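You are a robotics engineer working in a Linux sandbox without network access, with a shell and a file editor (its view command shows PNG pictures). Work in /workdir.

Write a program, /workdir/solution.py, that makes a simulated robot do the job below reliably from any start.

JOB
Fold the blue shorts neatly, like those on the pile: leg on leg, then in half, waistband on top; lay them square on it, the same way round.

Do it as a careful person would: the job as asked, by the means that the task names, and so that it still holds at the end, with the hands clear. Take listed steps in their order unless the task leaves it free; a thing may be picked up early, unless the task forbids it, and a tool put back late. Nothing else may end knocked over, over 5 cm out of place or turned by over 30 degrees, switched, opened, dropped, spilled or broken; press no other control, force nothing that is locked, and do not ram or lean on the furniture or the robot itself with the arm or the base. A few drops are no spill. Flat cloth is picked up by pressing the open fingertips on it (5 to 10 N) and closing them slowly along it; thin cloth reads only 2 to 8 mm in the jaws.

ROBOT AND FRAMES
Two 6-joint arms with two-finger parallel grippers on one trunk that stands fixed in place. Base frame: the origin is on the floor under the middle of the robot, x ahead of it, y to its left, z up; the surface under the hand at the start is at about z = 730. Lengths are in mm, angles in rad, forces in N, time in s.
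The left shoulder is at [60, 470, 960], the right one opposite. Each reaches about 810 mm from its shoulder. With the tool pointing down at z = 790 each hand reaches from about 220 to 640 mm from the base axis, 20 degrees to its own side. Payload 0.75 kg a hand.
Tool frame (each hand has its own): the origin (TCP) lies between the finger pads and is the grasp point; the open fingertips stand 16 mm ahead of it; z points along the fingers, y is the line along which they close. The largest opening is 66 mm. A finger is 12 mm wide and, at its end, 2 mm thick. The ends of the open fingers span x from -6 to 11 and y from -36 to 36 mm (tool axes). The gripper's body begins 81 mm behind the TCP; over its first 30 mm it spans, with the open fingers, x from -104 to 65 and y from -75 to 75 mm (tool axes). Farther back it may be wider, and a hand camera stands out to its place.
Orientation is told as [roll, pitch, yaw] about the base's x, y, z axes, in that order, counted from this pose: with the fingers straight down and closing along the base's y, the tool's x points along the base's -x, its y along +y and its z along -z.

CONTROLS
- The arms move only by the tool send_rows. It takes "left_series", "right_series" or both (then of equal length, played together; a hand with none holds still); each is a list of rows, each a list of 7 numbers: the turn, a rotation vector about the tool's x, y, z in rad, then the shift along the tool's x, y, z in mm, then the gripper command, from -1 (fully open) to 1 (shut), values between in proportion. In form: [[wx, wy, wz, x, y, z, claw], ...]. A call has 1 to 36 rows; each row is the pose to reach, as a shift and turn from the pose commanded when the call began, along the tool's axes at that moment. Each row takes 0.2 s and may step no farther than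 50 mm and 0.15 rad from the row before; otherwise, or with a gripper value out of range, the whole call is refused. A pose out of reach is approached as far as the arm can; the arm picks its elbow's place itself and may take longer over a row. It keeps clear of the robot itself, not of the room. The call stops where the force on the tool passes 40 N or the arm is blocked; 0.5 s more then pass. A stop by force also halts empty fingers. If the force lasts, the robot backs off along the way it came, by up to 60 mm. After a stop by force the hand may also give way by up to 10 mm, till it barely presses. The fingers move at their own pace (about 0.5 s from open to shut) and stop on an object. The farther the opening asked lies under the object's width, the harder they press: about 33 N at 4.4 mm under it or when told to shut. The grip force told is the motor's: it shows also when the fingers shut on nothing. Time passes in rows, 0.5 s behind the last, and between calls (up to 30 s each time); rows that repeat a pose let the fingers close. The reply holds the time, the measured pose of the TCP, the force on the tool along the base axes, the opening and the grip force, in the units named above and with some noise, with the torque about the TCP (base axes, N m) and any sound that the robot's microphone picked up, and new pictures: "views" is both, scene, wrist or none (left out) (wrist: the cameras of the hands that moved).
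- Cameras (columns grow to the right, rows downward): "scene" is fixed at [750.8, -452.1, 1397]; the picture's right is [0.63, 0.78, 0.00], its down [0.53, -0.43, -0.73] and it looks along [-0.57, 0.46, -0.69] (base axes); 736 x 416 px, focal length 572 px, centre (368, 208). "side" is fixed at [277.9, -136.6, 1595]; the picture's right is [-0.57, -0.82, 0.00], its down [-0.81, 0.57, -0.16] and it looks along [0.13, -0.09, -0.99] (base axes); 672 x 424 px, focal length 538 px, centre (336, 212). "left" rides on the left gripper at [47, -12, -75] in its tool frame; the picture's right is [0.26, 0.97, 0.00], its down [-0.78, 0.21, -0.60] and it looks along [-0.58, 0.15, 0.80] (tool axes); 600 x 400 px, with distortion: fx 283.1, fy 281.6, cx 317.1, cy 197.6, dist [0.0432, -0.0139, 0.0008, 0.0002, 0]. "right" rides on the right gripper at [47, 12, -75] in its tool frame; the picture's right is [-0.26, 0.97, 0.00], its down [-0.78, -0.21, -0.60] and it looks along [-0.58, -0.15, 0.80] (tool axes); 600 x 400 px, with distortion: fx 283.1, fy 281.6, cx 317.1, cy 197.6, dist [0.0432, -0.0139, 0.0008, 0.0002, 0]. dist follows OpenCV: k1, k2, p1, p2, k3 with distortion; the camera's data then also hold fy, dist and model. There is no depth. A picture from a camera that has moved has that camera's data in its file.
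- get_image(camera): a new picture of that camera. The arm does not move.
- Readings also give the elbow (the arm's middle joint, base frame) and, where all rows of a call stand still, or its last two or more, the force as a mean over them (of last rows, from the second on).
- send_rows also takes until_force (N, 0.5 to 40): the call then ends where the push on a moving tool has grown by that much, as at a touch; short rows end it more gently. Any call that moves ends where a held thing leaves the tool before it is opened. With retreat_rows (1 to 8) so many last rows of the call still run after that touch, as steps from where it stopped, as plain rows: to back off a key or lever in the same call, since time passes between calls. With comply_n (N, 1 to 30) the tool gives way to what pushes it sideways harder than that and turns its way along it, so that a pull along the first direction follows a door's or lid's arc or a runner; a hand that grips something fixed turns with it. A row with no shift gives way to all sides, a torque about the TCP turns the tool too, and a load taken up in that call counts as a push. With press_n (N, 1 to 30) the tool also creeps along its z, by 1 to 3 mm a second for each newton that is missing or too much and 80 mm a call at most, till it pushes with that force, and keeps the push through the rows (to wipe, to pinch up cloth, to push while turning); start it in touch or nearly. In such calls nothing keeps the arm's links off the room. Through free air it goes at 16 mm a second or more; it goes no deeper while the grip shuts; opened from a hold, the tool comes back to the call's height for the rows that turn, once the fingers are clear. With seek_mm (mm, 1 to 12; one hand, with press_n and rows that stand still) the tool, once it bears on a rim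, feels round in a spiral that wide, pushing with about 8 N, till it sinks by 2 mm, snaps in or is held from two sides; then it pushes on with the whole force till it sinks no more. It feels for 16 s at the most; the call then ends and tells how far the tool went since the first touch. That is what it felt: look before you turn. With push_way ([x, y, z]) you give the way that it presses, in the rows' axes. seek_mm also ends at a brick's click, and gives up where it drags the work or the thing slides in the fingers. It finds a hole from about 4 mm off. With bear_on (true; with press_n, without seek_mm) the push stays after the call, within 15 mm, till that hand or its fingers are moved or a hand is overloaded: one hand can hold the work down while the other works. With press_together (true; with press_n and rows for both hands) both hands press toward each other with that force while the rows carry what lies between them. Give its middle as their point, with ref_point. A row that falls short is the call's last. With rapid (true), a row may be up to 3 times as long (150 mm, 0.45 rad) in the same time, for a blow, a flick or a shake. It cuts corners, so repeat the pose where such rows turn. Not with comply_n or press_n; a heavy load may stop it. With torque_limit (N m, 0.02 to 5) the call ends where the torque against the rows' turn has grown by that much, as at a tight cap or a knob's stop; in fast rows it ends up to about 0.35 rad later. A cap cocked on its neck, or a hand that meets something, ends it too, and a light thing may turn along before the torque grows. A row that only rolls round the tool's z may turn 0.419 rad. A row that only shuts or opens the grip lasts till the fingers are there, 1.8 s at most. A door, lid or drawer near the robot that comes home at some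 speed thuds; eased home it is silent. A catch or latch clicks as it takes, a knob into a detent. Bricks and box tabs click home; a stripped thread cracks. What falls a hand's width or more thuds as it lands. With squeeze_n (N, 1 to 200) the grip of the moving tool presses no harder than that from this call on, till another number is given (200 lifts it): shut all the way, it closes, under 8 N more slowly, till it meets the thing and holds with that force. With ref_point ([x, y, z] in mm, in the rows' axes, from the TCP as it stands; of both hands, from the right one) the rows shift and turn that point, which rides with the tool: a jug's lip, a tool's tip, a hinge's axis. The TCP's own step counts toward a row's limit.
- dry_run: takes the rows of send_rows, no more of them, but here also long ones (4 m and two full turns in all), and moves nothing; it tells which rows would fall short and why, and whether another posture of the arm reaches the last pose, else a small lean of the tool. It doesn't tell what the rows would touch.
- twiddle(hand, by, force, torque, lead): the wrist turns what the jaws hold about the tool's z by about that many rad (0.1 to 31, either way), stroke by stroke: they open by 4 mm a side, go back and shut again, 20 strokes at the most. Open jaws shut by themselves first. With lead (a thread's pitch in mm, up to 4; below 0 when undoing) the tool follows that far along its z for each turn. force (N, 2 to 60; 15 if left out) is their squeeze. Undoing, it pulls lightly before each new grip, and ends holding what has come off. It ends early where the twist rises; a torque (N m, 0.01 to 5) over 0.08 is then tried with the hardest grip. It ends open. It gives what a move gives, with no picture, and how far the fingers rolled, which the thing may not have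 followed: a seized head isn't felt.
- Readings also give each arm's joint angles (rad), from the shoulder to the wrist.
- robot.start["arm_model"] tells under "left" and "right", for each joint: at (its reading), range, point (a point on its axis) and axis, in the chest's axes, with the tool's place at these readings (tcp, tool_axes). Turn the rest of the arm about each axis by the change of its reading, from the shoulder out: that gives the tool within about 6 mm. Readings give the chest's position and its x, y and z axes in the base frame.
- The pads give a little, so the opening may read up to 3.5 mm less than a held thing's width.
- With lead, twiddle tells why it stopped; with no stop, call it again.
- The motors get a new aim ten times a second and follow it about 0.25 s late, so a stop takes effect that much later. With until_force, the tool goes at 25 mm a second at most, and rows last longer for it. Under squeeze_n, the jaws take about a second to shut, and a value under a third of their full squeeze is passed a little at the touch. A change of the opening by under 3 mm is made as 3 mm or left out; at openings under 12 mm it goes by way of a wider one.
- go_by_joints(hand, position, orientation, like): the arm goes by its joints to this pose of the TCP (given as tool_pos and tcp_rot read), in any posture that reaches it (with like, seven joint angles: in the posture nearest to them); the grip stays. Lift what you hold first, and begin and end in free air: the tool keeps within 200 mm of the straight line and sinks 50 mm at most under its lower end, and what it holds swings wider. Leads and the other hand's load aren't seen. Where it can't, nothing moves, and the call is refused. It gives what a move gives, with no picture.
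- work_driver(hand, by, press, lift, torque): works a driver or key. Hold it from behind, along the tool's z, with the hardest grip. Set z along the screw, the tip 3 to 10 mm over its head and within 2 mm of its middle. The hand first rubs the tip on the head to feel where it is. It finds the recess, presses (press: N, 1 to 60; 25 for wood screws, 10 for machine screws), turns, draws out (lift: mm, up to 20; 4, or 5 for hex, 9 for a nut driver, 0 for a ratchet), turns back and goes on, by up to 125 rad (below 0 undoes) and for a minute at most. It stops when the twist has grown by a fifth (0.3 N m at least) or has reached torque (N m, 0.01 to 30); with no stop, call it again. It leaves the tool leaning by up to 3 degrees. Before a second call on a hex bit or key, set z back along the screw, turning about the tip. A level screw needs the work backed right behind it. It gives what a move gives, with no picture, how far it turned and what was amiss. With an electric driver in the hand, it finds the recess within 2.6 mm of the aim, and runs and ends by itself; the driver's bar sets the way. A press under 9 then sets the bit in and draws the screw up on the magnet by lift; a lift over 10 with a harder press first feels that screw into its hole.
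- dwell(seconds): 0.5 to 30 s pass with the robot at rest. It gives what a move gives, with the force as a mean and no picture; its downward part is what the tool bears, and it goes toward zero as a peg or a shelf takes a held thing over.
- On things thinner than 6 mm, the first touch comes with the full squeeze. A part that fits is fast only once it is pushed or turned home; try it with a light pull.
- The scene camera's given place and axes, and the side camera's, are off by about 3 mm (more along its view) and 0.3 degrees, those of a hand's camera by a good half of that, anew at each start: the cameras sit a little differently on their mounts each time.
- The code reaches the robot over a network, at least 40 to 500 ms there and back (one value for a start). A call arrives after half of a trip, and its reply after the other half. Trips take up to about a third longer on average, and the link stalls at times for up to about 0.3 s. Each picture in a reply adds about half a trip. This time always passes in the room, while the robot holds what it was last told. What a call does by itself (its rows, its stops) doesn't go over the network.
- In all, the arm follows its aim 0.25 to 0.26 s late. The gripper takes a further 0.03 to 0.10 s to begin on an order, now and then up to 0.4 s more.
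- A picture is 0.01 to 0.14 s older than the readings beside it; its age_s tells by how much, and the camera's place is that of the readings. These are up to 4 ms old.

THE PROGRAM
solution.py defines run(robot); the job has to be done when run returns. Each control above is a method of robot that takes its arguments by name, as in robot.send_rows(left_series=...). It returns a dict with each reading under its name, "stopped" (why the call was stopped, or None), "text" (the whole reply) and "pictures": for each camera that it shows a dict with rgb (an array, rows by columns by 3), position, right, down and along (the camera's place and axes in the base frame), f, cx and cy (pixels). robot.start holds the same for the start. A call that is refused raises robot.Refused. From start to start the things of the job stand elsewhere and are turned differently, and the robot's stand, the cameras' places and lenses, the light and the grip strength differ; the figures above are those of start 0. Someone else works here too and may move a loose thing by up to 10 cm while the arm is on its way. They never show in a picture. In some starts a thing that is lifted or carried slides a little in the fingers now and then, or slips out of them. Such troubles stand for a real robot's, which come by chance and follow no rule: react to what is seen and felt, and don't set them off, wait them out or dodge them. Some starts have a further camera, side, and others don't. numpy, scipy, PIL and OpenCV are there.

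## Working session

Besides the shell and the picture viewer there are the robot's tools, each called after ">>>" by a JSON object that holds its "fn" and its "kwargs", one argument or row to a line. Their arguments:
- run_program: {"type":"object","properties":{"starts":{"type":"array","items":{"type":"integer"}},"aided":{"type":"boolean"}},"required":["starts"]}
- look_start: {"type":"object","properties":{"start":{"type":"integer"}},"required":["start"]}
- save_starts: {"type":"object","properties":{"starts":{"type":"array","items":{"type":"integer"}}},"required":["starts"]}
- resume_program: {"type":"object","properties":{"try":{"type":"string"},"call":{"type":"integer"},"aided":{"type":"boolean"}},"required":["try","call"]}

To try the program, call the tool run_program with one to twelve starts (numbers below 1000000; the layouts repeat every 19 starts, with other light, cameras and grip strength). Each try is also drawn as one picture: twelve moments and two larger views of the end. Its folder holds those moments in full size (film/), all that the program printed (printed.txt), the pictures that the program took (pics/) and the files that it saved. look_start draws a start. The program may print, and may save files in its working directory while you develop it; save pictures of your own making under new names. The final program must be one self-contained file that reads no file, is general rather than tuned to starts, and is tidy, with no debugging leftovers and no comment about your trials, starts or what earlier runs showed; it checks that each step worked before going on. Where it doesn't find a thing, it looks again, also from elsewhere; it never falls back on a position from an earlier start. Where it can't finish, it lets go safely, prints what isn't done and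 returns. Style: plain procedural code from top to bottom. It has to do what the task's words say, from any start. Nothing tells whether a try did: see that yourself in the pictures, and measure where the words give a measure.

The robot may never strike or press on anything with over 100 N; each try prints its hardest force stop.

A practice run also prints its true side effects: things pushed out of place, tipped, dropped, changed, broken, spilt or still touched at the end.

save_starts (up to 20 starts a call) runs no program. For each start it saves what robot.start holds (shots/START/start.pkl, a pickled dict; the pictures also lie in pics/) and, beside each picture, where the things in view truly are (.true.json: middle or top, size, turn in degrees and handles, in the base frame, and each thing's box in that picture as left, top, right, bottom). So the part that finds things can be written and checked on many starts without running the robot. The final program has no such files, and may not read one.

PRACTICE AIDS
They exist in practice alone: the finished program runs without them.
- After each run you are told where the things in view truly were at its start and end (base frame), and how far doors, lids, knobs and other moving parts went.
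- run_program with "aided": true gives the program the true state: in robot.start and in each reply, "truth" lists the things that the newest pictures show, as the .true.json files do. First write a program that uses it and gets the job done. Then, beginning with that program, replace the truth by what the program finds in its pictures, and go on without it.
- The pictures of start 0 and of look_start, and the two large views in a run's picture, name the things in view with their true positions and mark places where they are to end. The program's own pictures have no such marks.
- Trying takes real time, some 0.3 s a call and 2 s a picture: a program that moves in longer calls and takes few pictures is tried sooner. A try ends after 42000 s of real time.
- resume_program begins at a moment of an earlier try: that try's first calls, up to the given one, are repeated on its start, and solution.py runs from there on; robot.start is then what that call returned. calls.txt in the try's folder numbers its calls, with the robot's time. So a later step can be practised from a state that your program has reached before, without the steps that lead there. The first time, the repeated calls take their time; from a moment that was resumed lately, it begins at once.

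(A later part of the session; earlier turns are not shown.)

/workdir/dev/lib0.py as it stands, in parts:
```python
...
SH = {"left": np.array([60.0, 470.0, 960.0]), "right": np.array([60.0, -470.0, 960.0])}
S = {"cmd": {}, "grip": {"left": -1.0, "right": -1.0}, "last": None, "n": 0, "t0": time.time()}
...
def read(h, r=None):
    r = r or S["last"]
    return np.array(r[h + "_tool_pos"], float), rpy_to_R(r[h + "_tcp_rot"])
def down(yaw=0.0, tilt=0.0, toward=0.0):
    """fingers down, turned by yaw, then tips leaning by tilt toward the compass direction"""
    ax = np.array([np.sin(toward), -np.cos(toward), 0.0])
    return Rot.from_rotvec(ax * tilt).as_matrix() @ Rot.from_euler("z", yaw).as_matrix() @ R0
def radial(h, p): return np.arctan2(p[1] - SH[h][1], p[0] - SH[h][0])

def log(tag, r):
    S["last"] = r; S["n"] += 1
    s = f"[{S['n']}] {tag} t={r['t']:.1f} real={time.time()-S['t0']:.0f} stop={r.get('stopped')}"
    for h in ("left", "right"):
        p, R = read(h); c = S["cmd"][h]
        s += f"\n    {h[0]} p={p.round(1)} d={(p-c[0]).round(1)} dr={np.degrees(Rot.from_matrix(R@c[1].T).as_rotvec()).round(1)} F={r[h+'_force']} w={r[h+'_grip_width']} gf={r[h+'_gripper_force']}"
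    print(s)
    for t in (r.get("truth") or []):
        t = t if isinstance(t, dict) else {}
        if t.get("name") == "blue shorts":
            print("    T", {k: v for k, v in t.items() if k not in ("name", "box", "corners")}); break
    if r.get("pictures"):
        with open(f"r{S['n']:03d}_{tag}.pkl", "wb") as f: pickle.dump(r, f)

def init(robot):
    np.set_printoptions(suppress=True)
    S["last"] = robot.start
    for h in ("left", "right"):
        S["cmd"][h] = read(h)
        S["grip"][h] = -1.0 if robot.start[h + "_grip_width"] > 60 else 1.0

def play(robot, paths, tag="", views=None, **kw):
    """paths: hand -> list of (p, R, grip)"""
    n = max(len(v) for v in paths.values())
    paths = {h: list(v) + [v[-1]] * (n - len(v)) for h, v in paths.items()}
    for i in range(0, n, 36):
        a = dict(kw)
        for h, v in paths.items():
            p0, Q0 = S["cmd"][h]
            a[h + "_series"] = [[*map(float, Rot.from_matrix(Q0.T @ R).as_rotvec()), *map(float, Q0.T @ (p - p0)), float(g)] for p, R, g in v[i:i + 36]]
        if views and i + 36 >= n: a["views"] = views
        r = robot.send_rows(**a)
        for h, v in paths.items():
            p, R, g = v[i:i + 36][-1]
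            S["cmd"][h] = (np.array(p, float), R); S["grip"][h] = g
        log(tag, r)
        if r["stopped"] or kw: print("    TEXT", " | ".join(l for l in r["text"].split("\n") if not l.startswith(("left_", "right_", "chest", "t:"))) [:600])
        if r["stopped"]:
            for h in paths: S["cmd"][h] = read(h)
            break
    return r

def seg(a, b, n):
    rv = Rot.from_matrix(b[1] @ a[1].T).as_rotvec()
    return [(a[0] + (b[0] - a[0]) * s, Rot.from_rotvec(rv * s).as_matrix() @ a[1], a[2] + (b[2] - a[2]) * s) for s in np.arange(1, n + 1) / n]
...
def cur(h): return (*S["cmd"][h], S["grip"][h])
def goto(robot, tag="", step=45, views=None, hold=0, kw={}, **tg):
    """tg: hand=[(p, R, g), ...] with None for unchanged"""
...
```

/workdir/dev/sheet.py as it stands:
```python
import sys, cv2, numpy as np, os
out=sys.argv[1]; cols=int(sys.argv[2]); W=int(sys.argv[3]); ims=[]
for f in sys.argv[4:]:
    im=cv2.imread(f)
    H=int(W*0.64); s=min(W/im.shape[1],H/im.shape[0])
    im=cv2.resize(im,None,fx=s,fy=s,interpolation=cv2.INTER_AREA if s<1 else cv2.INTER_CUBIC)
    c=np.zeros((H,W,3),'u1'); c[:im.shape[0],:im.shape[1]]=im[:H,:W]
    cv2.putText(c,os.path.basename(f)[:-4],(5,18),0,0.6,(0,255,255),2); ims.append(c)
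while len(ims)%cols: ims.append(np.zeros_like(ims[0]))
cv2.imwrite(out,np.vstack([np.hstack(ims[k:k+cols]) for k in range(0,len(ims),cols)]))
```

View /workdir/pics/s.png

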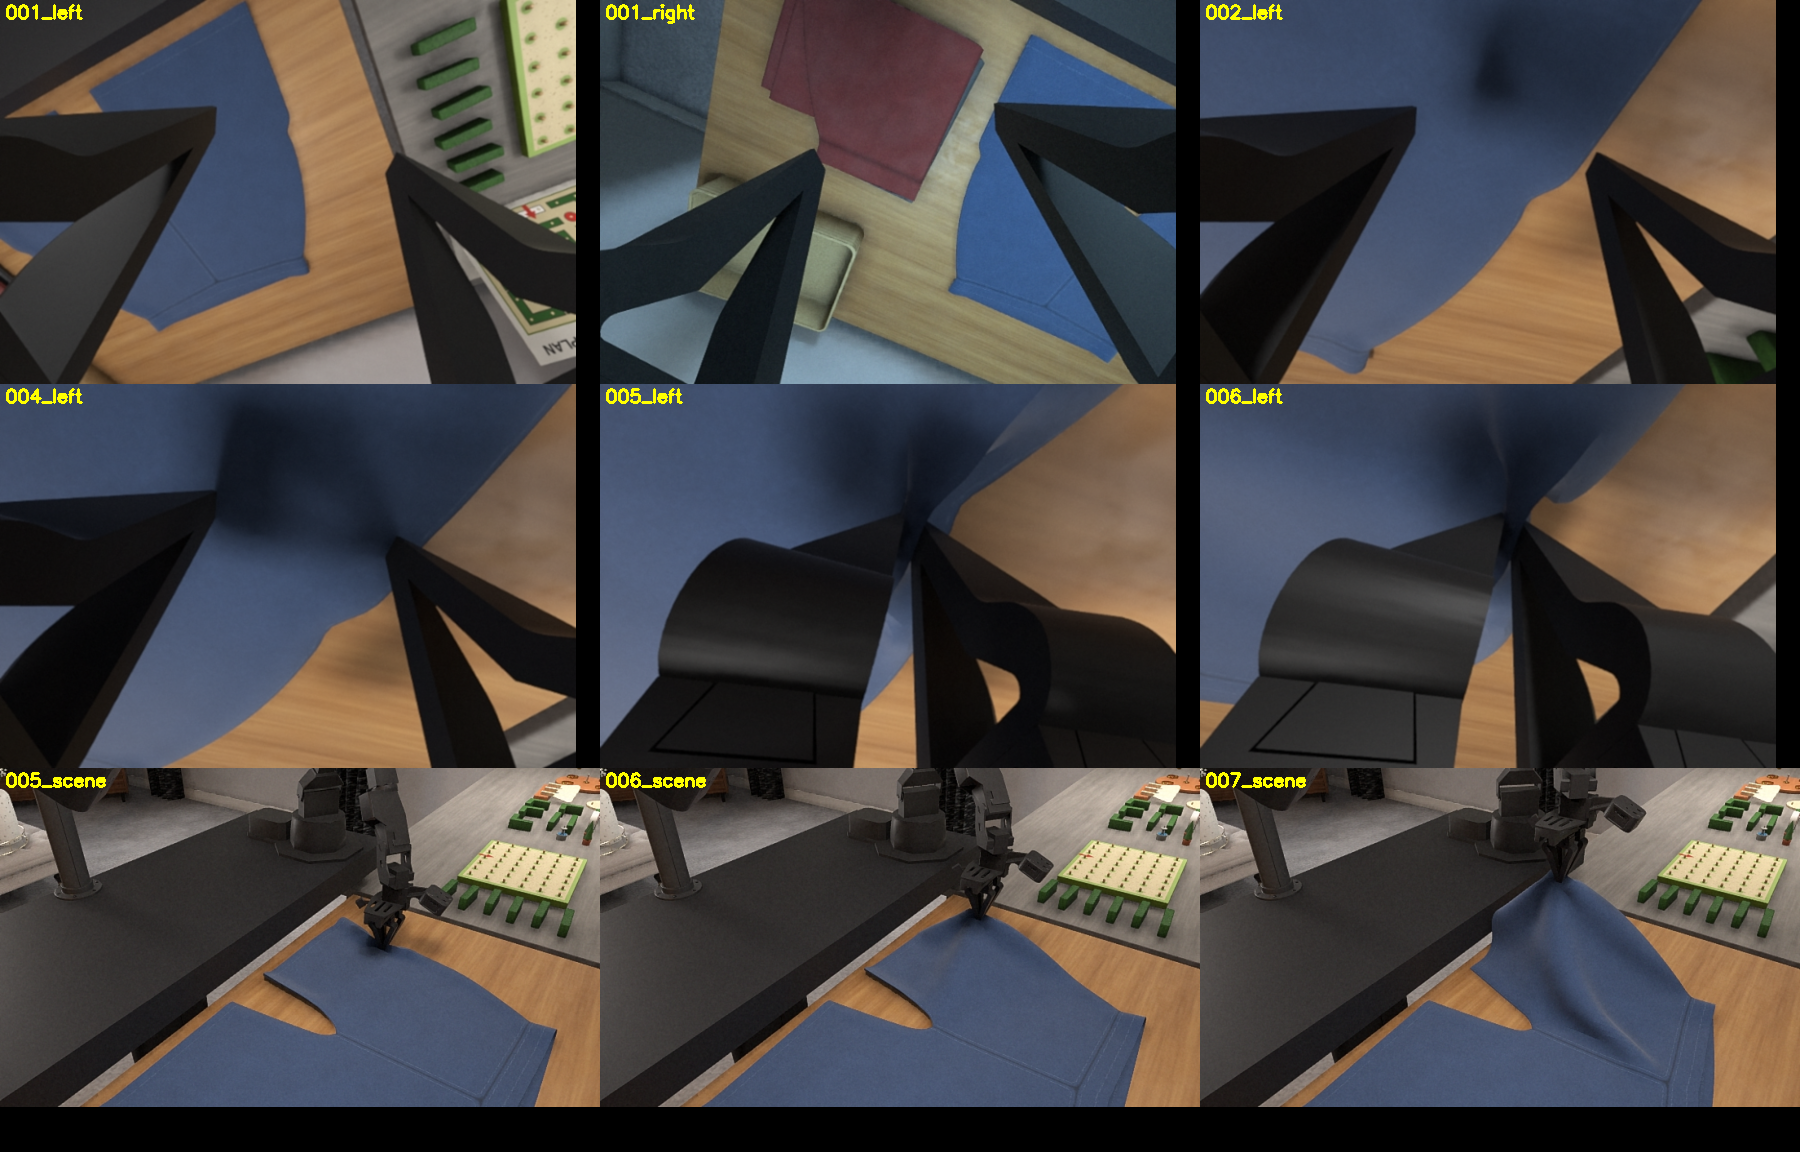

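```bash
cd /workdir; cat >> dev/lib0.py <<'E'

def margin(h, p, R):
    w = p - 200 * R[:, 2] - SH[h]
    r, z = np.hypot(w[0], w[1]), w[2]
    if np.arctan2(z, r) > 0.152: return 604 - np.hypot(r, z)
    return 300 - np.hypot(r - 302.4, z - 46.3) if r > 302 else 300 - abs(z - 46.3)
def tip(p, R, g=None): return (np.array(p, float) - 16 * R[:, 2], R, g)
def lean(h, p, yaw=0.0, toward=None, m=15):
    tw = radial(h, p) if toward is None else toward
    for t in np.arange(0, 1.25, 0.02):
        R = down(yaw, t, tw)
        if margin(h, tip(p, R)[0], R) > m: return R
    print("!! unreachable", h, p)
    return down(yaw, 1.0, tw)
def side(robot, tag):
    for c in ("side",):
        try: r = robot.get_image(camera=c); log(tag + "_" + c, r)
        except robot.Refused as e: print("refused", e)
def truth(robot):
    return next(t for t in (S["last"].get("truth") or robot.start["truth"]) if t["name"] == "blue shorts")
def pinch(robot, h, force=6, n=6):
    a = cur(h); way = list(map(float, a[1].T @ [0, 0, -1]))
    play(robot, {h: [a] * 4}, "press", press_n=force, push_way=way)
    S["cmd"][h] = (np.array([*a[0][:2], read(h)[0][2]]), a[1])
    a = cur(h)
    rows = [(p + [0.3 * (i % 2) - 0.15, 0, 0], R, g) for i, (p, R, g) in enumerate(seg(a, (a[0], a[1], 1.0), n) + [(a[0], a[1], 1.0)] * 2)]
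    play(robot, {h: rows}, "close", press_n=force, push_way=way, views="both")
def release(robot, hs, views=None):
    play(robot, {h: [(*S["cmd"][h], -0.2)] for h in hs}, "open", views=views)
PARK = {"left": ([250, 480, 1050], down(0)), "right": ([250, -480, 1050], down(0))}
E
cat > dev/e2.py <<'E'
def run(robot):
    init(robot)
    T = truth(robot); xw, yc = T["neck"][:2]
    print(T)
    if yc > 70:      # A: one grip at the hip
        h = "left"; x = xw - 235; g = np.array([x, yc + 262, 735.0])
        goto(robot, "above", left=[tip(g + [0, 0, 120], down(0)), tip(g + [0, 0, 0], down(0))], right=[PARK["right"]])
        pinch(robot, h)
        pts = [np.array([x, yc + 275 * np.cos(a), 735 + 235 * np.sin(a)]) for a in np.linspace(0, np.pi, 13)[1:]]
        pts[-1][2] += 20
        W = [tip(p, lean(h, p, m=5)) for p in pts]
        goto(robot, "arc1", views="both", step=35, left=W[:3]); side(robot, "a1")
        goto(robot, "arc2", views="both", step=35, left=W[3:6]); side(robot, "a2")
        goto(robot, "arc3", views="both", step=35, left=W[6:9]); side(robot, "a3")
        goto(robot, "arc4", views="both", step=35, left=W[9:]); side(robot, "a4")
        release(robot, [h])
        goto(robot, "away", views="both", left=[(S["cmd"][h][0] + [-30, 60, 120],), PARK[h]]); side(robot, "end")
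    elif yc > 20:    # B: lift by the centre seam
        gl = np.array([xw - 95, yc, 735.0]); gr = np.array([xw - 275, yc, 735.0])
        Rl = lean("left", gl, 0, 0.0, 8); Rr = lean("right", gr, 0, 0.0, 8)
        Rl = lean("left", gl, -0.5, -0.5, 8); Rr = down(1.0, 0.35, 1.0) if False else lean("right", gr, 0.5, 0.5, 8)
        goto(robot, "above", left=[tip(gl + [0, 40, 150], Rl), tip(gl, Rl)], right=[PARK["right"]])
        pinch(robot, "left")
        goto(robot, "above", right=[tip(gr + [-60, -200, 150], Rr), tip(gr + [0, 0, 50], Rr), tip(gr, Rr)])
        pinch(robot, "right")
        def both(dy, dz):
            return tip(gl + [0, dy, dz], down(-0.3, 0.75, -0.9)), tip(gr + [0, dy, dz], down(0.3, 0.75, 1.3))
        for tag, ws in (("up1", [(0, 150)]), ("up2", [(0, 310)]), ("lay1", [(20, 260), (60, 160)]), ("lay2", [(100, 80), (120, 15)])):
            W = [both(*w) for w in ws]
            goto(robot, tag, views="both", step=30, left=[w[0] for w in W], right=[w[1] for w in W]); side(robot, tag)
        release(robot, ["left", "right"])
        goto(robot, "away", views="both", left=[(S["cmd"]["left"][0] + [0, 60, 120],), PARK["left"]], right=[(S["cmd"]["right"][0] + [0, -60, 120],), PARK["right"]]); side(robot, "end")
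    else:            # S: both hips together
        x = xw - 235
        gl = np.array([x, yc + 262, 735.0]); gr = np.array([x, yc - 262, 735.0])
        goto(robot, "above", left=[tip(gl + [0, 0, 120], down(0)), tip(gl, down(0))], right=[tip(gr + [0, 0, 120], down(0)), tip(gr, down(0))])
        pinch(robot, "left"); pinch(robot, "right")
        def both(y, half, z, t):
            return tip([x, y + half, z], down(0, t, -1.57)), tip([x, y - half, z], down(0, t, 1.57))
        for tag, ws in (("up1", [(yc, 200, 880, 0.3)]), ("up2", [(yc, 100, 970, 0.6), (yc, 20, 1010, 0.85)]), ("left", [(130, 20, 1050, 0.85)]), ("lay1", [(60, 20, 980, 0.85), (-40, 20, 900, 0.85)]), ("lay2", [(-110, 20, 820, 0.85), (-140, 20, 760, 0.85)])):
            W = [both(*w) for w in ws]
            goto(robot, tag, views="both", step=30, left=[w[0] for w in W], right=[w[1] for w in W]); side(robot, tag)
        release(robot, ["left", "right"])
        goto(robot, "away", views="both", left=[(S["cmd"]["left"][0] + [0, 60, 120],), PARK["left"]], right=[(S["cmd"]["right"][0] + [0, -60, 120],), PARK["right"]]); side(robot, "end")
E
cat dev/lib0.py dev/e2.py > solution.py; python3 -c "
import pickle; r=pickle.load(open('runs/003_start4/r001_look.pkl','rb')); print(type(r['truth']), r['truth'][:1]); print(r['text'])"
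```

```text
<class 'list'> [{'name': 'blue shorts', 'centre': [428.0, 40.0, 733.0], 'corners': [[190.0, 357.0, 736.0], [190.0, -277.0, 736.0], [670.0, -158.0, 737.0], [669.0, 235.0, 740.0]], 'top_z': 748.0, 'own_corners': [[190.0, 357.0, 736.0], [190.0, -277.0, 736.0], [670.0, -158.0, 737.0], [669.0, 235.0, 740.0]], 'lies_open': 1.0, 'neck': [670.0, 40.0, 732.0]}]
t: 2.1
left_tool_pos: [331.5, 377.8, 1122.9]
left_tcp_rot: [-0.016, 0.263, -0.703]
left_force: [-1.3, 0.9, -5.3]
left_torque: [-0.13, -0.15, -0.02]
left_grip_width: 66.1
left_gripper_force: 0.1
left_joint angles: [0.375, -0.059, 0.0, 1.454, -0.077, 2.002, -0.349]
left_elbow: [99.0, 454.9, 1263.0]
right_tool_pos: [330.9, -378.5, 1124.5]
right_tcp_rot: [0.019, 0.258, 0.703]
right_force: [-0.2, -0.1, -4.6]
right_torque: [0.08, -0.14, 0.0]
right_grip_width: 66.1
right_gripper_force: 0.0
right_joint angles: [0.37, -0.065, 0.0, 1.452, -0.072, 2.004, -0.353]
right_elbow: [96.9, -455.0, 1263.2]
left joints allow a turn about the tool's z of: [2.618, -3.316]
right joints allow a turn about the tool's z of: [3.316, -2.618]
chest position: [0.2, 0.0, 960.1]
chest axes: [[1.0, 0.0, 0.0], [0.0, 1.0, 0.0], [0.0, 0.0, 1.0]]
```

>>> {"fn": "run_program", "kwargs": {
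  "starts": [1,4,8],
  "aided": true
}}

```text
start 1: the program crashed; ended at 15 s after 5 calls; force stops 0; side effects: wash shorts is still touched; picture: runs/004_start1/film.png
truly, at the start (base frame, mm): blue shorts middle [420.0, 82.0, 733.0], its own corners (two of the hem, then the upper outer ends) [[181.0, 398.0, 737.0], [183.0, -236.0, 736.0], [662.0, -115.0, 737.0], [660.0, 277.0, 741.0]], the middle of its top edge [662.0, 83.0, 732.0], 100% lying open
truly, at the end (base frame, mm): blue shorts middle [421.0, 101.0, 751.0], its own corners (two of the hem, then the upper outer ends) [[334.0, 399.0, 732.0], [194.0, -221.0, 735.0], [665.0, -72.0, 736.0], [591.0, 312.0, 738.0]], the middle of its top edge [647.0, 127.0, 732.0], 86% lying open; folded red shorts middle [361.0, -463.0, 754.0], turned -93.0 degrees; folded grey shorts middle [353.0, -461.0, 738.0], turned -95.0 degrees; short hedge middle [461.0, 592.0, 746.0], turned -88.0 degrees; short hedge middle [409.0, 600.0, 746.0], turned -88.0 degrees; short hedge middle [513.0, 602.0, 746.0], turned -91.0 degrees
0, 'own_corners': [[181.0, 398.0, 737.0], [183.0, -236.0, 736.0], [662.0, -115.0, 737.0], [660.0, 277.0, 741.0]], 'lies_open': 1.0, 'neck': [662.0, 83.0, 732.0]}
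[2] press t=4.6 real=22 stop=None
    l p=[430.3 342.1 748.1] d=[ 3.3 -2.9 -2.9] dr=[-0.2 -0.6 -0.2] F=[-0.6, 0.5, 8.4] w=65.8 gf=0.0
    r p=[ 253.  -480.3 1046.6] d=[ 3.  -0.3 -3.4] dr=[0.8 0.2 0.1] F=[4.5, 1.8, 1.4] w=66.0 gf=0.1
    T {'centre': [420.0, 82.0, 732.0], 'top_z': 748.0, 'own_corners': [[182.0, 399.0, 736.0], [183.0, -236.0, 736.0], [662.0, -116.0, 736.0], [660.0, 278.0, 740.0]], 'lies_open': 1.0, 'neck': [662.0, 83.0, 732.0]}
    TEXT left joints allow a turn about the tool's z of: [3.316, -2.618]
[3] close t=12.7 real=200 stop=None
    l p=[430.5 339.  748. ] d=[ 3.4 -6.  -0.1] dr=[-0.9 -0.9 -0.2] F=[-0.2, -3.2, 9.2] w=7.0 gf=16.9
    r p=[ 251.8 -480.4 1045.9] d=[ 1.8 -0.4 -4.1] dr=[0.8 0.4 0.1] F=[3.3, 0.8, 1.7] w=66.0 gf=0.0
    T {'centre': [420.0, 100.0, 733.0], 'top_z': 757.0, 'own_corners': [[198.0, 415.0, 732.0], [191.0, -223.0, 735.0], [657.0, -97.0, 736.0], [656.0, 298.0, 739.0]], 'lies_open': 0.98, 'neck': [658.0, 102.0, 732.0]}
    TEXT left joints allow a turn about the tool's z of: [3.316, -2.618]
!! unreachable left [ 427. -192.  755.]
[4] arc1 t=14.6 real=235 stop=None
    l p=[423.  278.5 896.3] d=[ -4.    1.  -20.9] dr=[ 0.4  1.6 -0. ] F=[0.5, 0.3, -5.2] w=3.1 gf=33.7
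    r p=[ 251.6 -480.4 1045.8] d=[ 1.6 -0.4 -4.2] dr=[ 0.8  0.4 -0. ] F=[3.1, 0.6, 0.5] w=66.0 gf=0.0
    T {'centre': [421.0, 101.0, 751.0], 'top_z': 900.0, 'own_corners': [[333.0, 399.0, 732.0], [194.0, -221.0, 735.0], [665.0, -72.0, 736.0], [607.0, 314.0, 755.0]], 'lies_open': 0.86, 'neck': [647.0, 127.0, 732.0]}
Traceback (most recent call last):
  File "solution.py", line 122, in run
    goto(robot, "arc1", views="both", step=35, left=W[:3]); side(robot, "a1")
                                                            ~~~~^^^^^^^^^^^^^
  File "solution.py", line 97, in side
    try: r = robot.get_image(camera=c); log(tag + "_" + c, r)
                                        ~~~^^^^^^^^^^^^^^^^^^
  File "solution.py", line 23, in log
    s = f"[{S['n']}] {tag} t={r['t']:.1f} real={time.time()-S['t0']:.0f} stop={r.get('stopped')}"
                              ~^^^^^
KeyError: 't'

start 4: the program crashed; ended at 25 s after 8 calls; force stops 0; side effects: wash shorts is still touched; picture: runs/004_start4/film.png
truly, at the start (base frame, mm): blue shorts middle [428.0, 40.0, 733.0], its own corners (two of the hem, then the upper outer ends) [[190.0, 357.0, 736.0], [190.0, -277.0, 736.0], [670.0, -158.0, 737.0], [669.0, 235.0, 740.0]], the middle of its top edge [670.0, 40.0, 732.0], 100% lying open; folded red shorts middle [373.0, -480.0, 754.0], turned -88.0 degrees; folded grey shorts middle [366.0, -481.0, 738.0], turned -90.0 degrees
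truly, at the end (base frame, mm): blue shorts middle [436.0, 35.0, 747.0], its own corners (two of the hem, then the upper outer ends) [[216.0, 342.0, 743.0], [201.0, -258.0, 744.0], [655.0, -110.0, 767.0], [655.0, 154.0, 759.0]], the middle of its top edge [666.0, 29.0, 732.0], 90% lying open
.7 819.1] d=[ -6.  -27.4  68.2] dr=[ 0.2 -0.4 -0.2] F=[-6.9, -10.4, 0.2] w=66.1 gf=0.1
    T {'centre': [432.0, 33.0, 732.0], 'top_z': 749.0, 'own_corners': [[207.0, 356.0, 734.0], [192.0, -276.0, 736.0], [669.0, -158.0, 736.0], [671.0, 202.0, 745.0]], 'lies_open': 0.99, 'neck': [667.0, 28.0, 732.0]}
    TEXT right hand out of reach, approached as far as the arm can: row 1 (row 1: the arm would meet the robot's body; short by 0.0 mm and 0.0 rad) | right joints allow a turn about the tool's z of: [2.443, 0.0]
[6] close t=20.9 real=355 stop=None
    l p=[578.1  39.9 748.2] d=[ 8.7 -3.2 -1.1] dr=[-0.8 -1.   0.2] F=[-5.2, 5.5, 7.2] w=2.3 gf=14.7
    r p=[387.1  11.  812.8] d=[ -6.4 -28.1  -6.3] dr=[-0.2 -0.2 -0.3] F=[-3.8, -7.5, 1.4] w=0.0 gf=22.4
    T {'centre': [432.0, 33.0, 732.0], 'top_z': 749.0, 'own_corners': [[207.0, 356.0, 734.0], [192.0, -276.0, 736.0], [669.0, -158.0, 736.0], [671.0, 202.0, 745.0]], 'lies_open': 0.99, 'neck': [667.0, 28.0, 732.0]}
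    TEXT right hand out of reach, approached as far as the arm can: row 7 (row 7: the arm would meet the robot's body; short by 0.0 mm and 0.0 rad) | right joints allow a turn about the tool's z of: [2.443, 0.0]
[7] up1 t=23.3 real=394 stop=None
    l p=[565.   45.8 857.8] d=[ -3.2  -2.7 -38.9] dr=[ 1.3  1.9 -0.6] F=[10.1, -7.8, -4.2] w=2.3 gf=14.8
    r p=[382.9   3.2 872.4] d=[ -9.2 -26.3 -24.3] dr=[-1.3  0.8  0.5] F=[5.2, 6.8, -2.5] w=0.0 gf=22.3
    T {'centre': [436.0, 35.0, 747.0], 'top_z': 858.0, 'own_corners': [[216.0, 342.0, 743.0], [201.0, -258.0, 744.0], [654.0, -108.0, 767.0], [655.0, 154.0, 759.0]], 'lies_open': 0.9, 'neck': [666.0, 29.0, 732.0]}
Traceback (most recent call last):
  File "solution.py", line 140, in run
    goto(robot, tag, views="both", step=30, left=[w[0] for w in W], right=[w[1] for w in W]); side(robot, tag)
                                                                                              ~~~~^^^^^^^^^^^^
  File "solution.py", line 97, in side
    try: r = robot.get_image(camera=c); log(tag + "_" + c, r)
                                        ~~~^^^^^^^^^^^^^^^^^^
  File "solution.py", line 23, in log
    s = f"[{S['n']}] {tag} t={r['t']:.1f} real={time.time()-S['t0']:.0f} stop={r.get('stopped')}"
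                              ~^^^^^
KeyError: 't'

start 8: the program crashed; ended at 14 s after 7 calls; force stops 0; side effects: wash shorts is still touched; picture: runs/004_start8/film.png
truly, at the start (base frame, mm): blue shorts middle [428.0, -10.0, 733.0], its own corners (two of the hem, then the upper outer ends) [[190.0, 307.0, 736.0], [190.0, -327.0, 736.0], [670.0, -208.0, 737.0], [669.0, 185.0, 740.0]], the middle of its top edge [670.0, -10.0, 732.0], 100% lying open; folded red shorts middle [382.0, -509.0, 754.0], turned -86.0 degrees; folded grey shorts middle [375.0, -509.0, 738.0], turned -89.0 degrees
truly, at the end (base frame, mm): blue shorts middle [424.0, -12.0, 760.0], its own corners (two of the hem, then the upper outer ends) [[285.0, 306.0, 732.0], [306.0, -327.0, 732.0], [634.0, -208.0, 748.0], [640.0, 179.0, 755.0]], the middle of its top edge [637.0, -13.0, 732.0], 79% lying open; folded grey shorts middle [375.0, -509.0, 738.0], turned -89.0 degrees; folded red shorts middle [382.0, -509.0, 754.0], turned -86.0 degrees; short hedge middle [407.0, 540.0, 746.0], turned -93.0 degrees; short hedge middle [459.0, 550.0, 746.0], turned -88.0 degrees; short hedge middle [511.0, 542.0, 746.0], turned -88.0 degrees; short hedge middle [355.0, 545.0, 746.0], turned -92.0 degrees; short hedge middle [563.0, 552.0, 746.0], turned -91.0 degrees; short hedge middle [615.0, 545.0, 746.0], turned -88.0 degrees
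, 'lies_open': 1.0, 'neck': [667.0, 1.0, 732.0]}
    TEXT left joints allow a turn about the tool's z of: [3.491, -2.443]
[4] press t=8.2 real=129 stop=None
    l p=[436.8 247.5 747.4] d=[ 1.7 -4.5  0.4] dr=[-1.1 -0.7  0.3] F=[-2.1, 0.1, 6.6] w=6.5 gf=17.9
    r p=[ 438.7 -268.4  747.6] d=[ 3.7  3.6 -3.4] dr=[ 0.7 -0.6  0.3] F=[-2.3, -0.4, 9.2] w=65.9 gf=0.1
    T {'centre': [428.0, 0.0, 733.0], 'top_z': 747.0, 'own_corners': [[202.0, 319.0, 732.0], [195.0, -322.0, 735.0], [667.0, -197.0, 736.0], [665.0, 197.0, 739.0]], 'lies_open': 1.0, 'neck': [667.0, 1.0, 732.0]}
    TEXT right joints allow a turn about the tool's z of: [2.443, -3.491]
[5] close t=11.3 real=196 stop=None
    l p=[435.7 244.9 747.3] d=[ 0.6 -7.1  0.3] dr=[-1.3 -0.5  0.3] F=[-1.3, -3.9, 3.8] w=4.1 gf=10.0
    r p=[ 437.6 -259.2  748.3] d=[ 2.5 12.8  0.7] dr=[ 1.7 -1.1  0.2] F=[0.9, 8.0, 8.6] w=6.5 gf=18.4
    T {'centre': [428.0, -9.0, 733.0], 'top_z': 751.0, 'own_corners': [[204.0, 315.0, 734.0], [204.0, -326.0, 732.0], [664.0, -209.0, 736.0], [661.0, 186.0, 739.0]], 'lies_open': 0.98, 'neck': [663.0, -10.0, 732.0]}
    TEXT right joints allow a turn about the tool's z of: [2.443, -3.491]
[6] up1 t=13.4 real=239 stop=None
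    l p=[427.7 198.9 872.5] d=[ -7.3   4.2 -22.8] dr=[ 0.7  1.9 -0. ] F=[-0.4, -0.6, -4.0] w=3.5 gf=8.6
    r p=[ 430.4 -214.6  873.1] d=[ -4.6   0.1 -22.2] dr=[-0.9  1.8  0.3] F=[-0.2, 0.5, -4.5] w=4.1 gf=9.6
    T {'centre': [423.0, -12.0, 760.0], 'top_z': 878.0, 'own_corners': [[284.0, 306.0, 732.0], [305.0, -327.0, 732.0], [634.0, -209.0, 747.0], [640.0, 179.0, 755.0]], 'lies_open': 0.79, 'neck': [637.0, -13.0, 732.0]}
Traceback (most recent call last):
  File "solution.py", line 152, in run
    goto(robot, tag, views="both", step=30, left=[w[0] for w in W], right=[w[1] for w in W]); side(robot, tag)
                                                                                              ~~~~^^^^^^^^^^^^
  File "solution.py", line 97, in side
    try: r = robot.get_image(camera=c); log(tag + "_" + c, r)
                                        ~~~^^^^^^^^^^^^^^^^^^
  File "solution.py", line 23, in log
    s = f"[{S['n']}] {tag} t={r['t']:.1f} real={time.time()-S['t0']:.0f} stop={r.get('stopped')}"
                              ~^^^^^
KeyError: 't'
```

```bash
cd /workdir; python3 dev/sheet.py pics/s.png 3 640 $(for s in 1 4 8; do ls runs/004_start$s/pics/*_scene.png | tail -2; ls runs/004_start$s/pics/*_side.png | tail -1; done); grep -v "^    T {" runs/004_start4/printed.txt | head -30 | cut -c1-250
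```

```text
{'name': 'blue shorts', 'centre': [428.0, 40.0, 733.0], 'corners': [[190.0, 357.0, 736.0], [190.0, -277.0, 736.0], [670.0, -158.0, 737.0], [669.0, 235.0, 740.0]], 'top_z': 748.0, 'own_corners': [[190.0, 357.0, 736.0], [190.0, -277.0, 736.0], [670.0, 
[1] above t=3.3 real=8 stop=None
    l p=[570.5  45.1 751.3] d=[1.2 2.  1.7] dr=[0.4 0.5 0.1] F=[-11.0, 10.6, 1.7] w=66.1 gf=0.1
    r p=[ 251.4 -479.8 1049.6] d=[ 1.4  0.2 -0.4] dr=[ 0.8 -0.3 -0.1] F=[5.0, 0.3, 1.3] w=66.1 gf=0.0
[2] press t=5.1 real=36 stop=None
    l p=[573.5  42.2 749.3] d=[ 4.2 -0.9 -0.3] dr=[-0.1 -0.4 -0. ] F=[-11.6, 10.7, 7.8] w=66.1 gf=0.1
    r p=[ 251.1 -479.8 1049.4] d=[ 1.1  0.2 -0.6] dr=[ 0.8 -0.2 -0.1] F=[4.7, 0.4, 1.2] w=66.1 gf=0.0
    TEXT left joints allow a turn about the tool's z of: [3.316, -2.793]
[3] close t=13.4 real=205 stop=None
    l p=[577.9  40.1 748.2] d=[ 8.5 -3.  -1.1] dr=[-0.8 -1.   0.2] F=[-8.1, 7.6, 8.5] w=2.3 gf=14.6
    r p=[ 250.  -480.  1049.2] d=[ 0.   0.  -0.8] dr=[ 0.8 -0.1 -0.1] F=[2.6, 0.5, -0.1] w=66.1 gf=0.2
    TEXT left joints allow a turn about the tool's z of: [3.316, -2.793]
[4] above t=17.6 real=291 stop=None
    l p=[578.   40.  748.2] d=[ 8.6 -3.1 -1.1] dr=[-0.8 -1.   0.2] F=[-7.1, 5.8, 7.0] w=2.3 gf=14.8
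    r p=[387.   10.9 818.7] d=[ -6.3 -28.2  67.8] dr=[ 0.2 -0.4 -0.2] F=[-7.4, -10.9, 1.2] w=66.1 gf=0.0
[5] press t=18.6 real=310 stop=None
    l p=[578.   39.9 748.2] d=[ 8.6 -3.2 -1.1] dr=[-0.8 -1.   0.2] F=[-6.0, 6.5, 8.3] w=2.3 gf=15.3
    r p=[387.3  11.7 819.1] d=[ -6.  -27.4  68.2] dr=[ 0.2 -0.4 -0.2] F=[-6.9, -10.4, 0.2] w=66.1 gf=0.1
    TEXT right hand out of reach, approached as far as the arm can: row 1 (row 1: the arm would meet the robot's body; short by 0.0 mm and 0.0 rad) | right joints allow a turn about the tool's z of: [2.443, 0.0]
[6] close t=20.9 real=355 stop=None
    l p=[578.1  39.9 748.2] d=[ 8.7 -3.2 -1.1] dr=[-0.8 -1.   0.2] F=[-5.2, 5.5, 7.2] w=2.3 gf=14.7
    r p=[387.1  11.  812.8] d=[ -6.4 -28.1  -6.3] dr=[-0.2 -0.2 -0.3] F=[-3.8, -7.5, 1.4] w=0.0 gf=22.4
    TEXT right hand out of reach, approached as far as the arm can: row 7 (row 7: the arm would meet the robot's body; short by 0.0 mm and 0.0 rad) | right joints allow a turn about the tool's z of: [2.443, 0.0]
[7] up1 t=23.3 real=394 stop=None
    l p=[565.   45.8 857.8] d=[ -3.2  -2.7 -38.9] dr=[ 1.3  1.9 -0.6] F=[10.1, -7.8, -4.2] w=2.3 gf=14.8
    r p=[382.9   3.2 872.4] d=[ -9.2 -26.3 -24.3] dr=[-1.3  0.8  0.5] F=[5.2, 6.8, -2.5] w=0.0 gf=22.3
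Traceback (most recent call last):
```

View /workdir/pics/s.png

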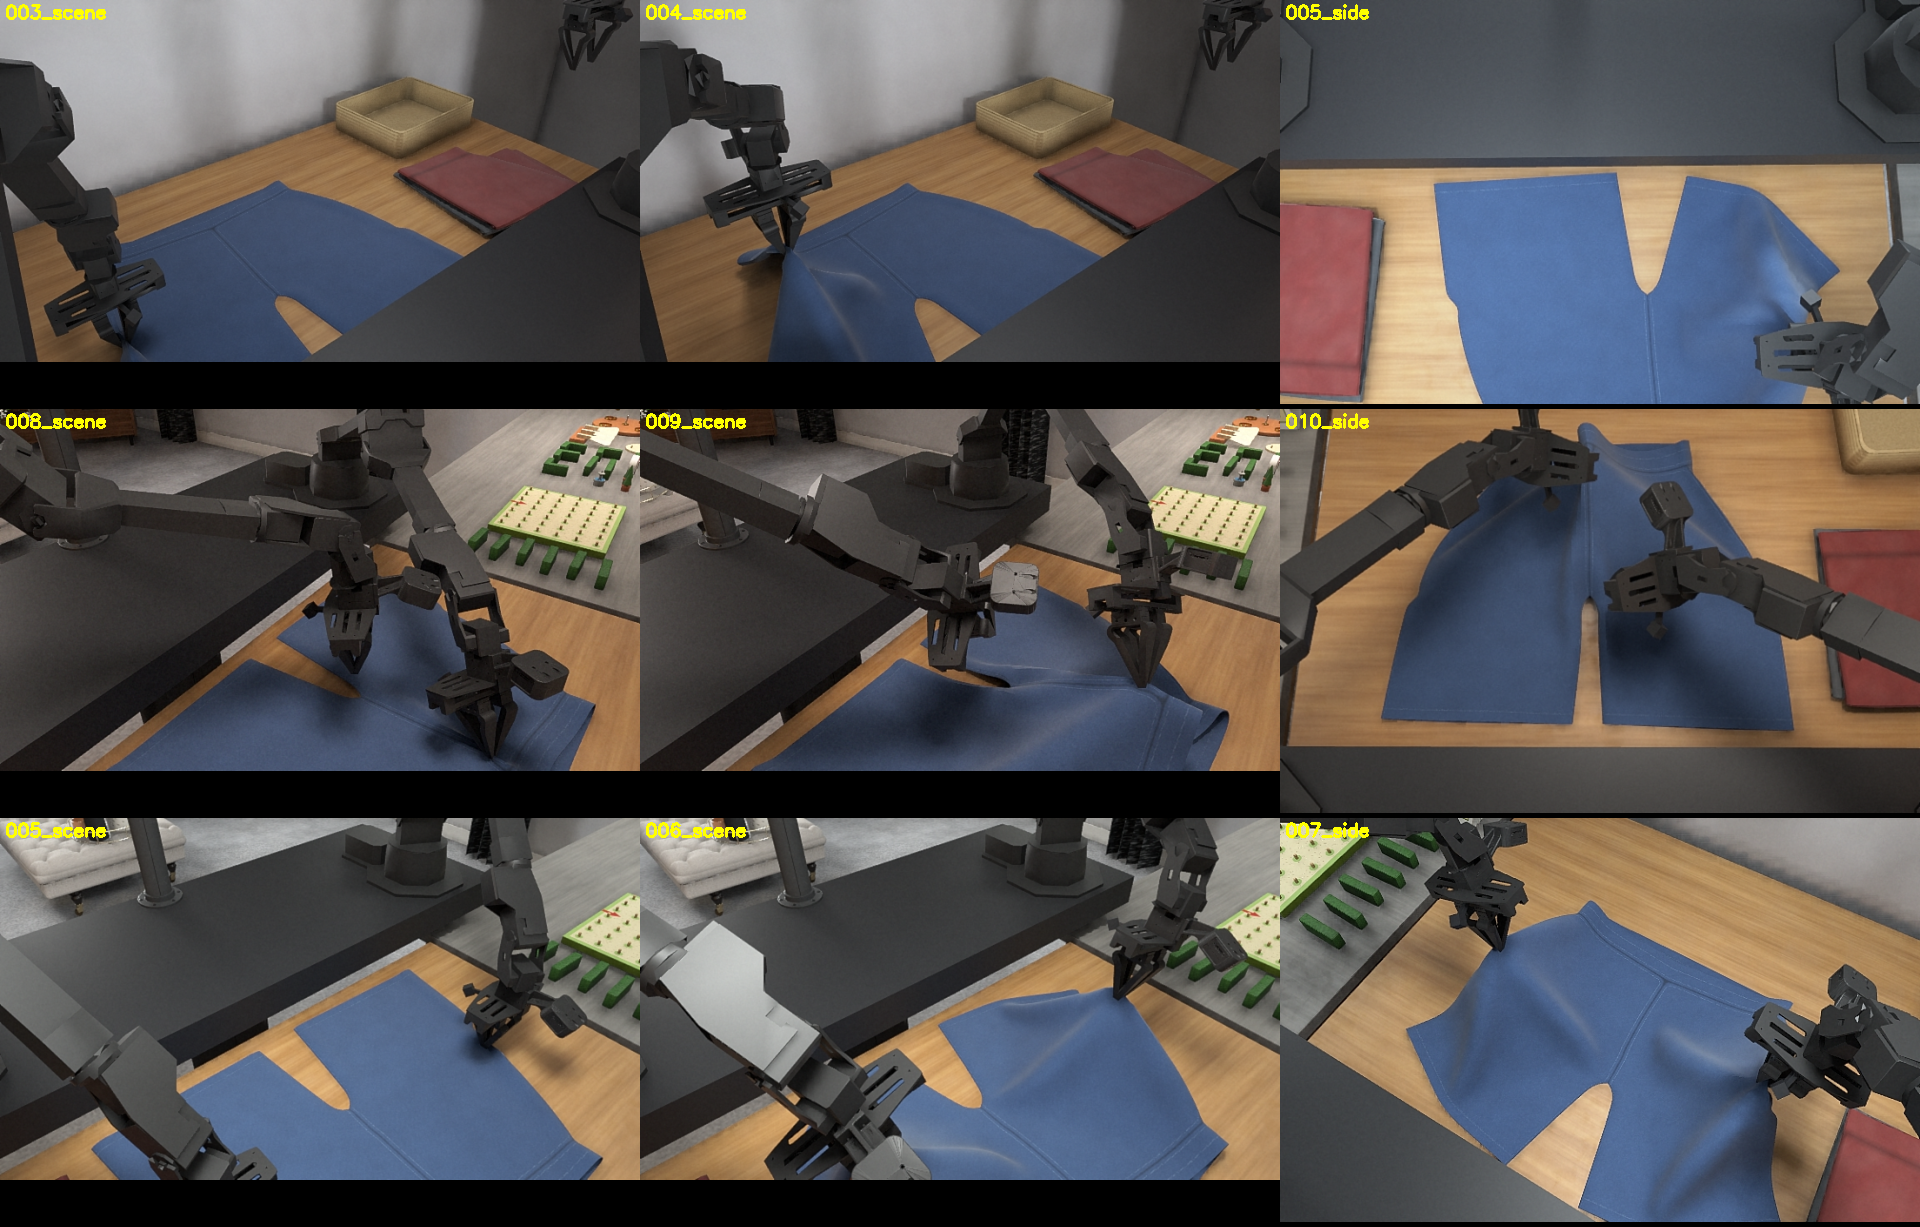

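```bash
cd /workdir; python3 - <<'E'
s=open('dev/lib0.py').read()
s=s.replace('''try: r = robot.get_image(camera=c); log(tag + "_" + c, r)''','''try: r = robot.get_image(camera=c)''')
s=s.replace('''    if r.get("pictures"):
        with open(f"r{S['n']:03d}_{tag}.pkl", "wb") as f: pickle.dump(r, f)
''','')
s=s.replace('''print("    T", {k: v for k, v in t.items() if k not in ("name", "box", "corners")}); break''','''print("    T", np.array(t["own_corners"]).astype(int).tolist(), "neck", t["neck"], "top", t["top_z"]); break''')
s=s.replace('''    for h in ("left", "right"):
        p, R = read(h); c''','''    for h in hands:
        p, R = read(h); c''').replace("def log(tag, r):","def log(tag, r, hands=('left','right')):").replace("        log(tag, r)\n        if r[","        log(tag, r, list(paths))\n        if r[")
s=s.replace('''if r["stopped"] or kw: print("    TEXT", " | ".join(l for l in r["text"].split("\\n") if not l.startswith(("left_", "right_", "chest", "t:"))) [:600])''','''ex = " | ".join(l for l in r["text"].split("\\n") if not l.startswith(("left_", "right_", "chest", "t:")) and "joints allow" not in l)
        if ex: print("    TEXT", ex[:400])''')
s+='''
def scoop(robot, h, edge, a, tilt=0.9, push=30, g0=-0.3, flip=False):
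    """edge: point on the edge; a: compass direction into the cloth"""
    d = np.array([np.cos(a), np.sin(a), 0.0]); e = np.array([edge[0], edge[1], 730.0])
    yaw = (a + np.pi / 2 + np.pi / 2) % np.pi - np.pi / 2
    if flip: yaw = yaw - np.sign(yaw) * np.pi
    R = down(yaw, tilt, a)
    lo = R[:, 1] * (1 if R[2, 1] < 0 else -1)
    def pose(p, g): return (p - 16 * R[:, 2] - lo * (33 * (1 - g) / 2 + 2), R, g)
    goto(robot, "pre", **{h: [pose(e - 25 * d + [0, 0, 90], g0), pose(e - 25 * d + [0, 0, 8], g0)]})
    way = list(map(float, R.T @ [0, 0, -1]))
    play(robot, {h: [cur(h)] * 4}, "touch", press_n=3, push_way=way, views="both")
    z = read(h)[0][2]
    S["cmd"][h] = (np.array([*S["cmd"][h][0][:2], z]), R)
    c = cur(h)
    play(robot, {h: seg(c, (c[0] + d * (25 + push), R, g0), 6)}, "slide", press_n=3, push_way=way, views="both")
    S["cmd"][h] = (np.array([*S["cmd"][h][0][:2], read(h)[0][2]]), R)
    c = cur(h)
    play(robot, {h: seg(c, (c[0] + lo * 33 * (1 - g0) / 2 + [0, 0, 3], R, 1.0), 4) + [(c[0] + lo * 33 * (1 - g0) / 2 + [0, 0, 3.5], R, 1.0)]}, "shut", views="both")
    return R
'''
open('dev/lib0.py','w').write(s)
s=open('dev/e2.py').read()
i=s.index("    elif yc > 20:"); j=s.index("    else:            # S")
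s=s[:i]+'''    elif yc < -50:    # edge grips
        R = scoop(robot, "left", (xw - 400, yc + 308), -np.pi / 2)
        goto(robot, "lift", views="both", step=30, left=[(S["cmd"]["left"][0] + [0, -40, 100],)]); side(robot, "l")
        R = scoop(robot, "right", (xw - 120, yc - 239), np.pi / 2 - 0.45, tilt=0.7)
        goto(robot, "lift", views="both", step=30, right=[(S["cmd"]["right"][0] + [0, 40, 100],)]); side(robot, "l")
    elif yc > 20:    # B: lift by the centre seam
        gr = np.array([xw - 275, yc, 735.0]); Rr = lean("right", gr, 0, 0.0, 8)
        Rr = lean("right", gr, 0.3, 0.3, 8)
        goto(robot, "above", right=[tip(gr + [0, -40, 150], Rr), tip(gr, Rr)], left=[PARK["left"]])
        pinch(robot, "right", 10)
        gr = gr + [-100, 0, 0]
        goto(robot, "pull", step=25, views="both", right=[tip(gr + [80, 0, 12], Rr), tip(gr + [0, 0, 12], Rr)]); side(robot, "p")
        n = truth(robot)["neck"]
        gl = np.array([n[0] - 14, n[1], 735.0]); Rl = lean("left", gl, -0.3, -0.3, 8)
        goto(robot, "above", left=[tip(gl + [0, 40, 150], Rl), tip(gl, Rl)])
        pinch(robot, "left", 10)
        def both(dy, dz):
            return tip(gl + [20, dy, dz], down(-0.1, 0.75, -0.7)), tip(gr + [20, dy, dz], down(0.1, 0.75, 1.2))
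        for tag, ws in (("up1", [(-10, 150)]), ("up2", [(-50, 320)]), ("lay1", [(0, 260), (50, 160)]), ("lay2", [(110, 80), (150, 15)])):
            W = [both(*w) for w in ws]
            goto(robot, tag, views="both", step=30, left=[w[0] for w in W], right=[w[1] for w in W]); side(robot, tag)
        release(robot, ["left", "right"])
        goto(robot, "away", views="both", left=[(S["cmd"]["left"][0] + [0, 60, 120],), PARK["left"]], right=[(S["cmd"]["right"][0] + [0, -60, 120],), PARK["right"]]); side(robot, "end")
'''+s[j:]
open('dev/e2.py','w').write(s)
E
cat dev/lib0.py dev/e2.py > solution.py; python3 -c "import solution"
```

```text
(no output)
```

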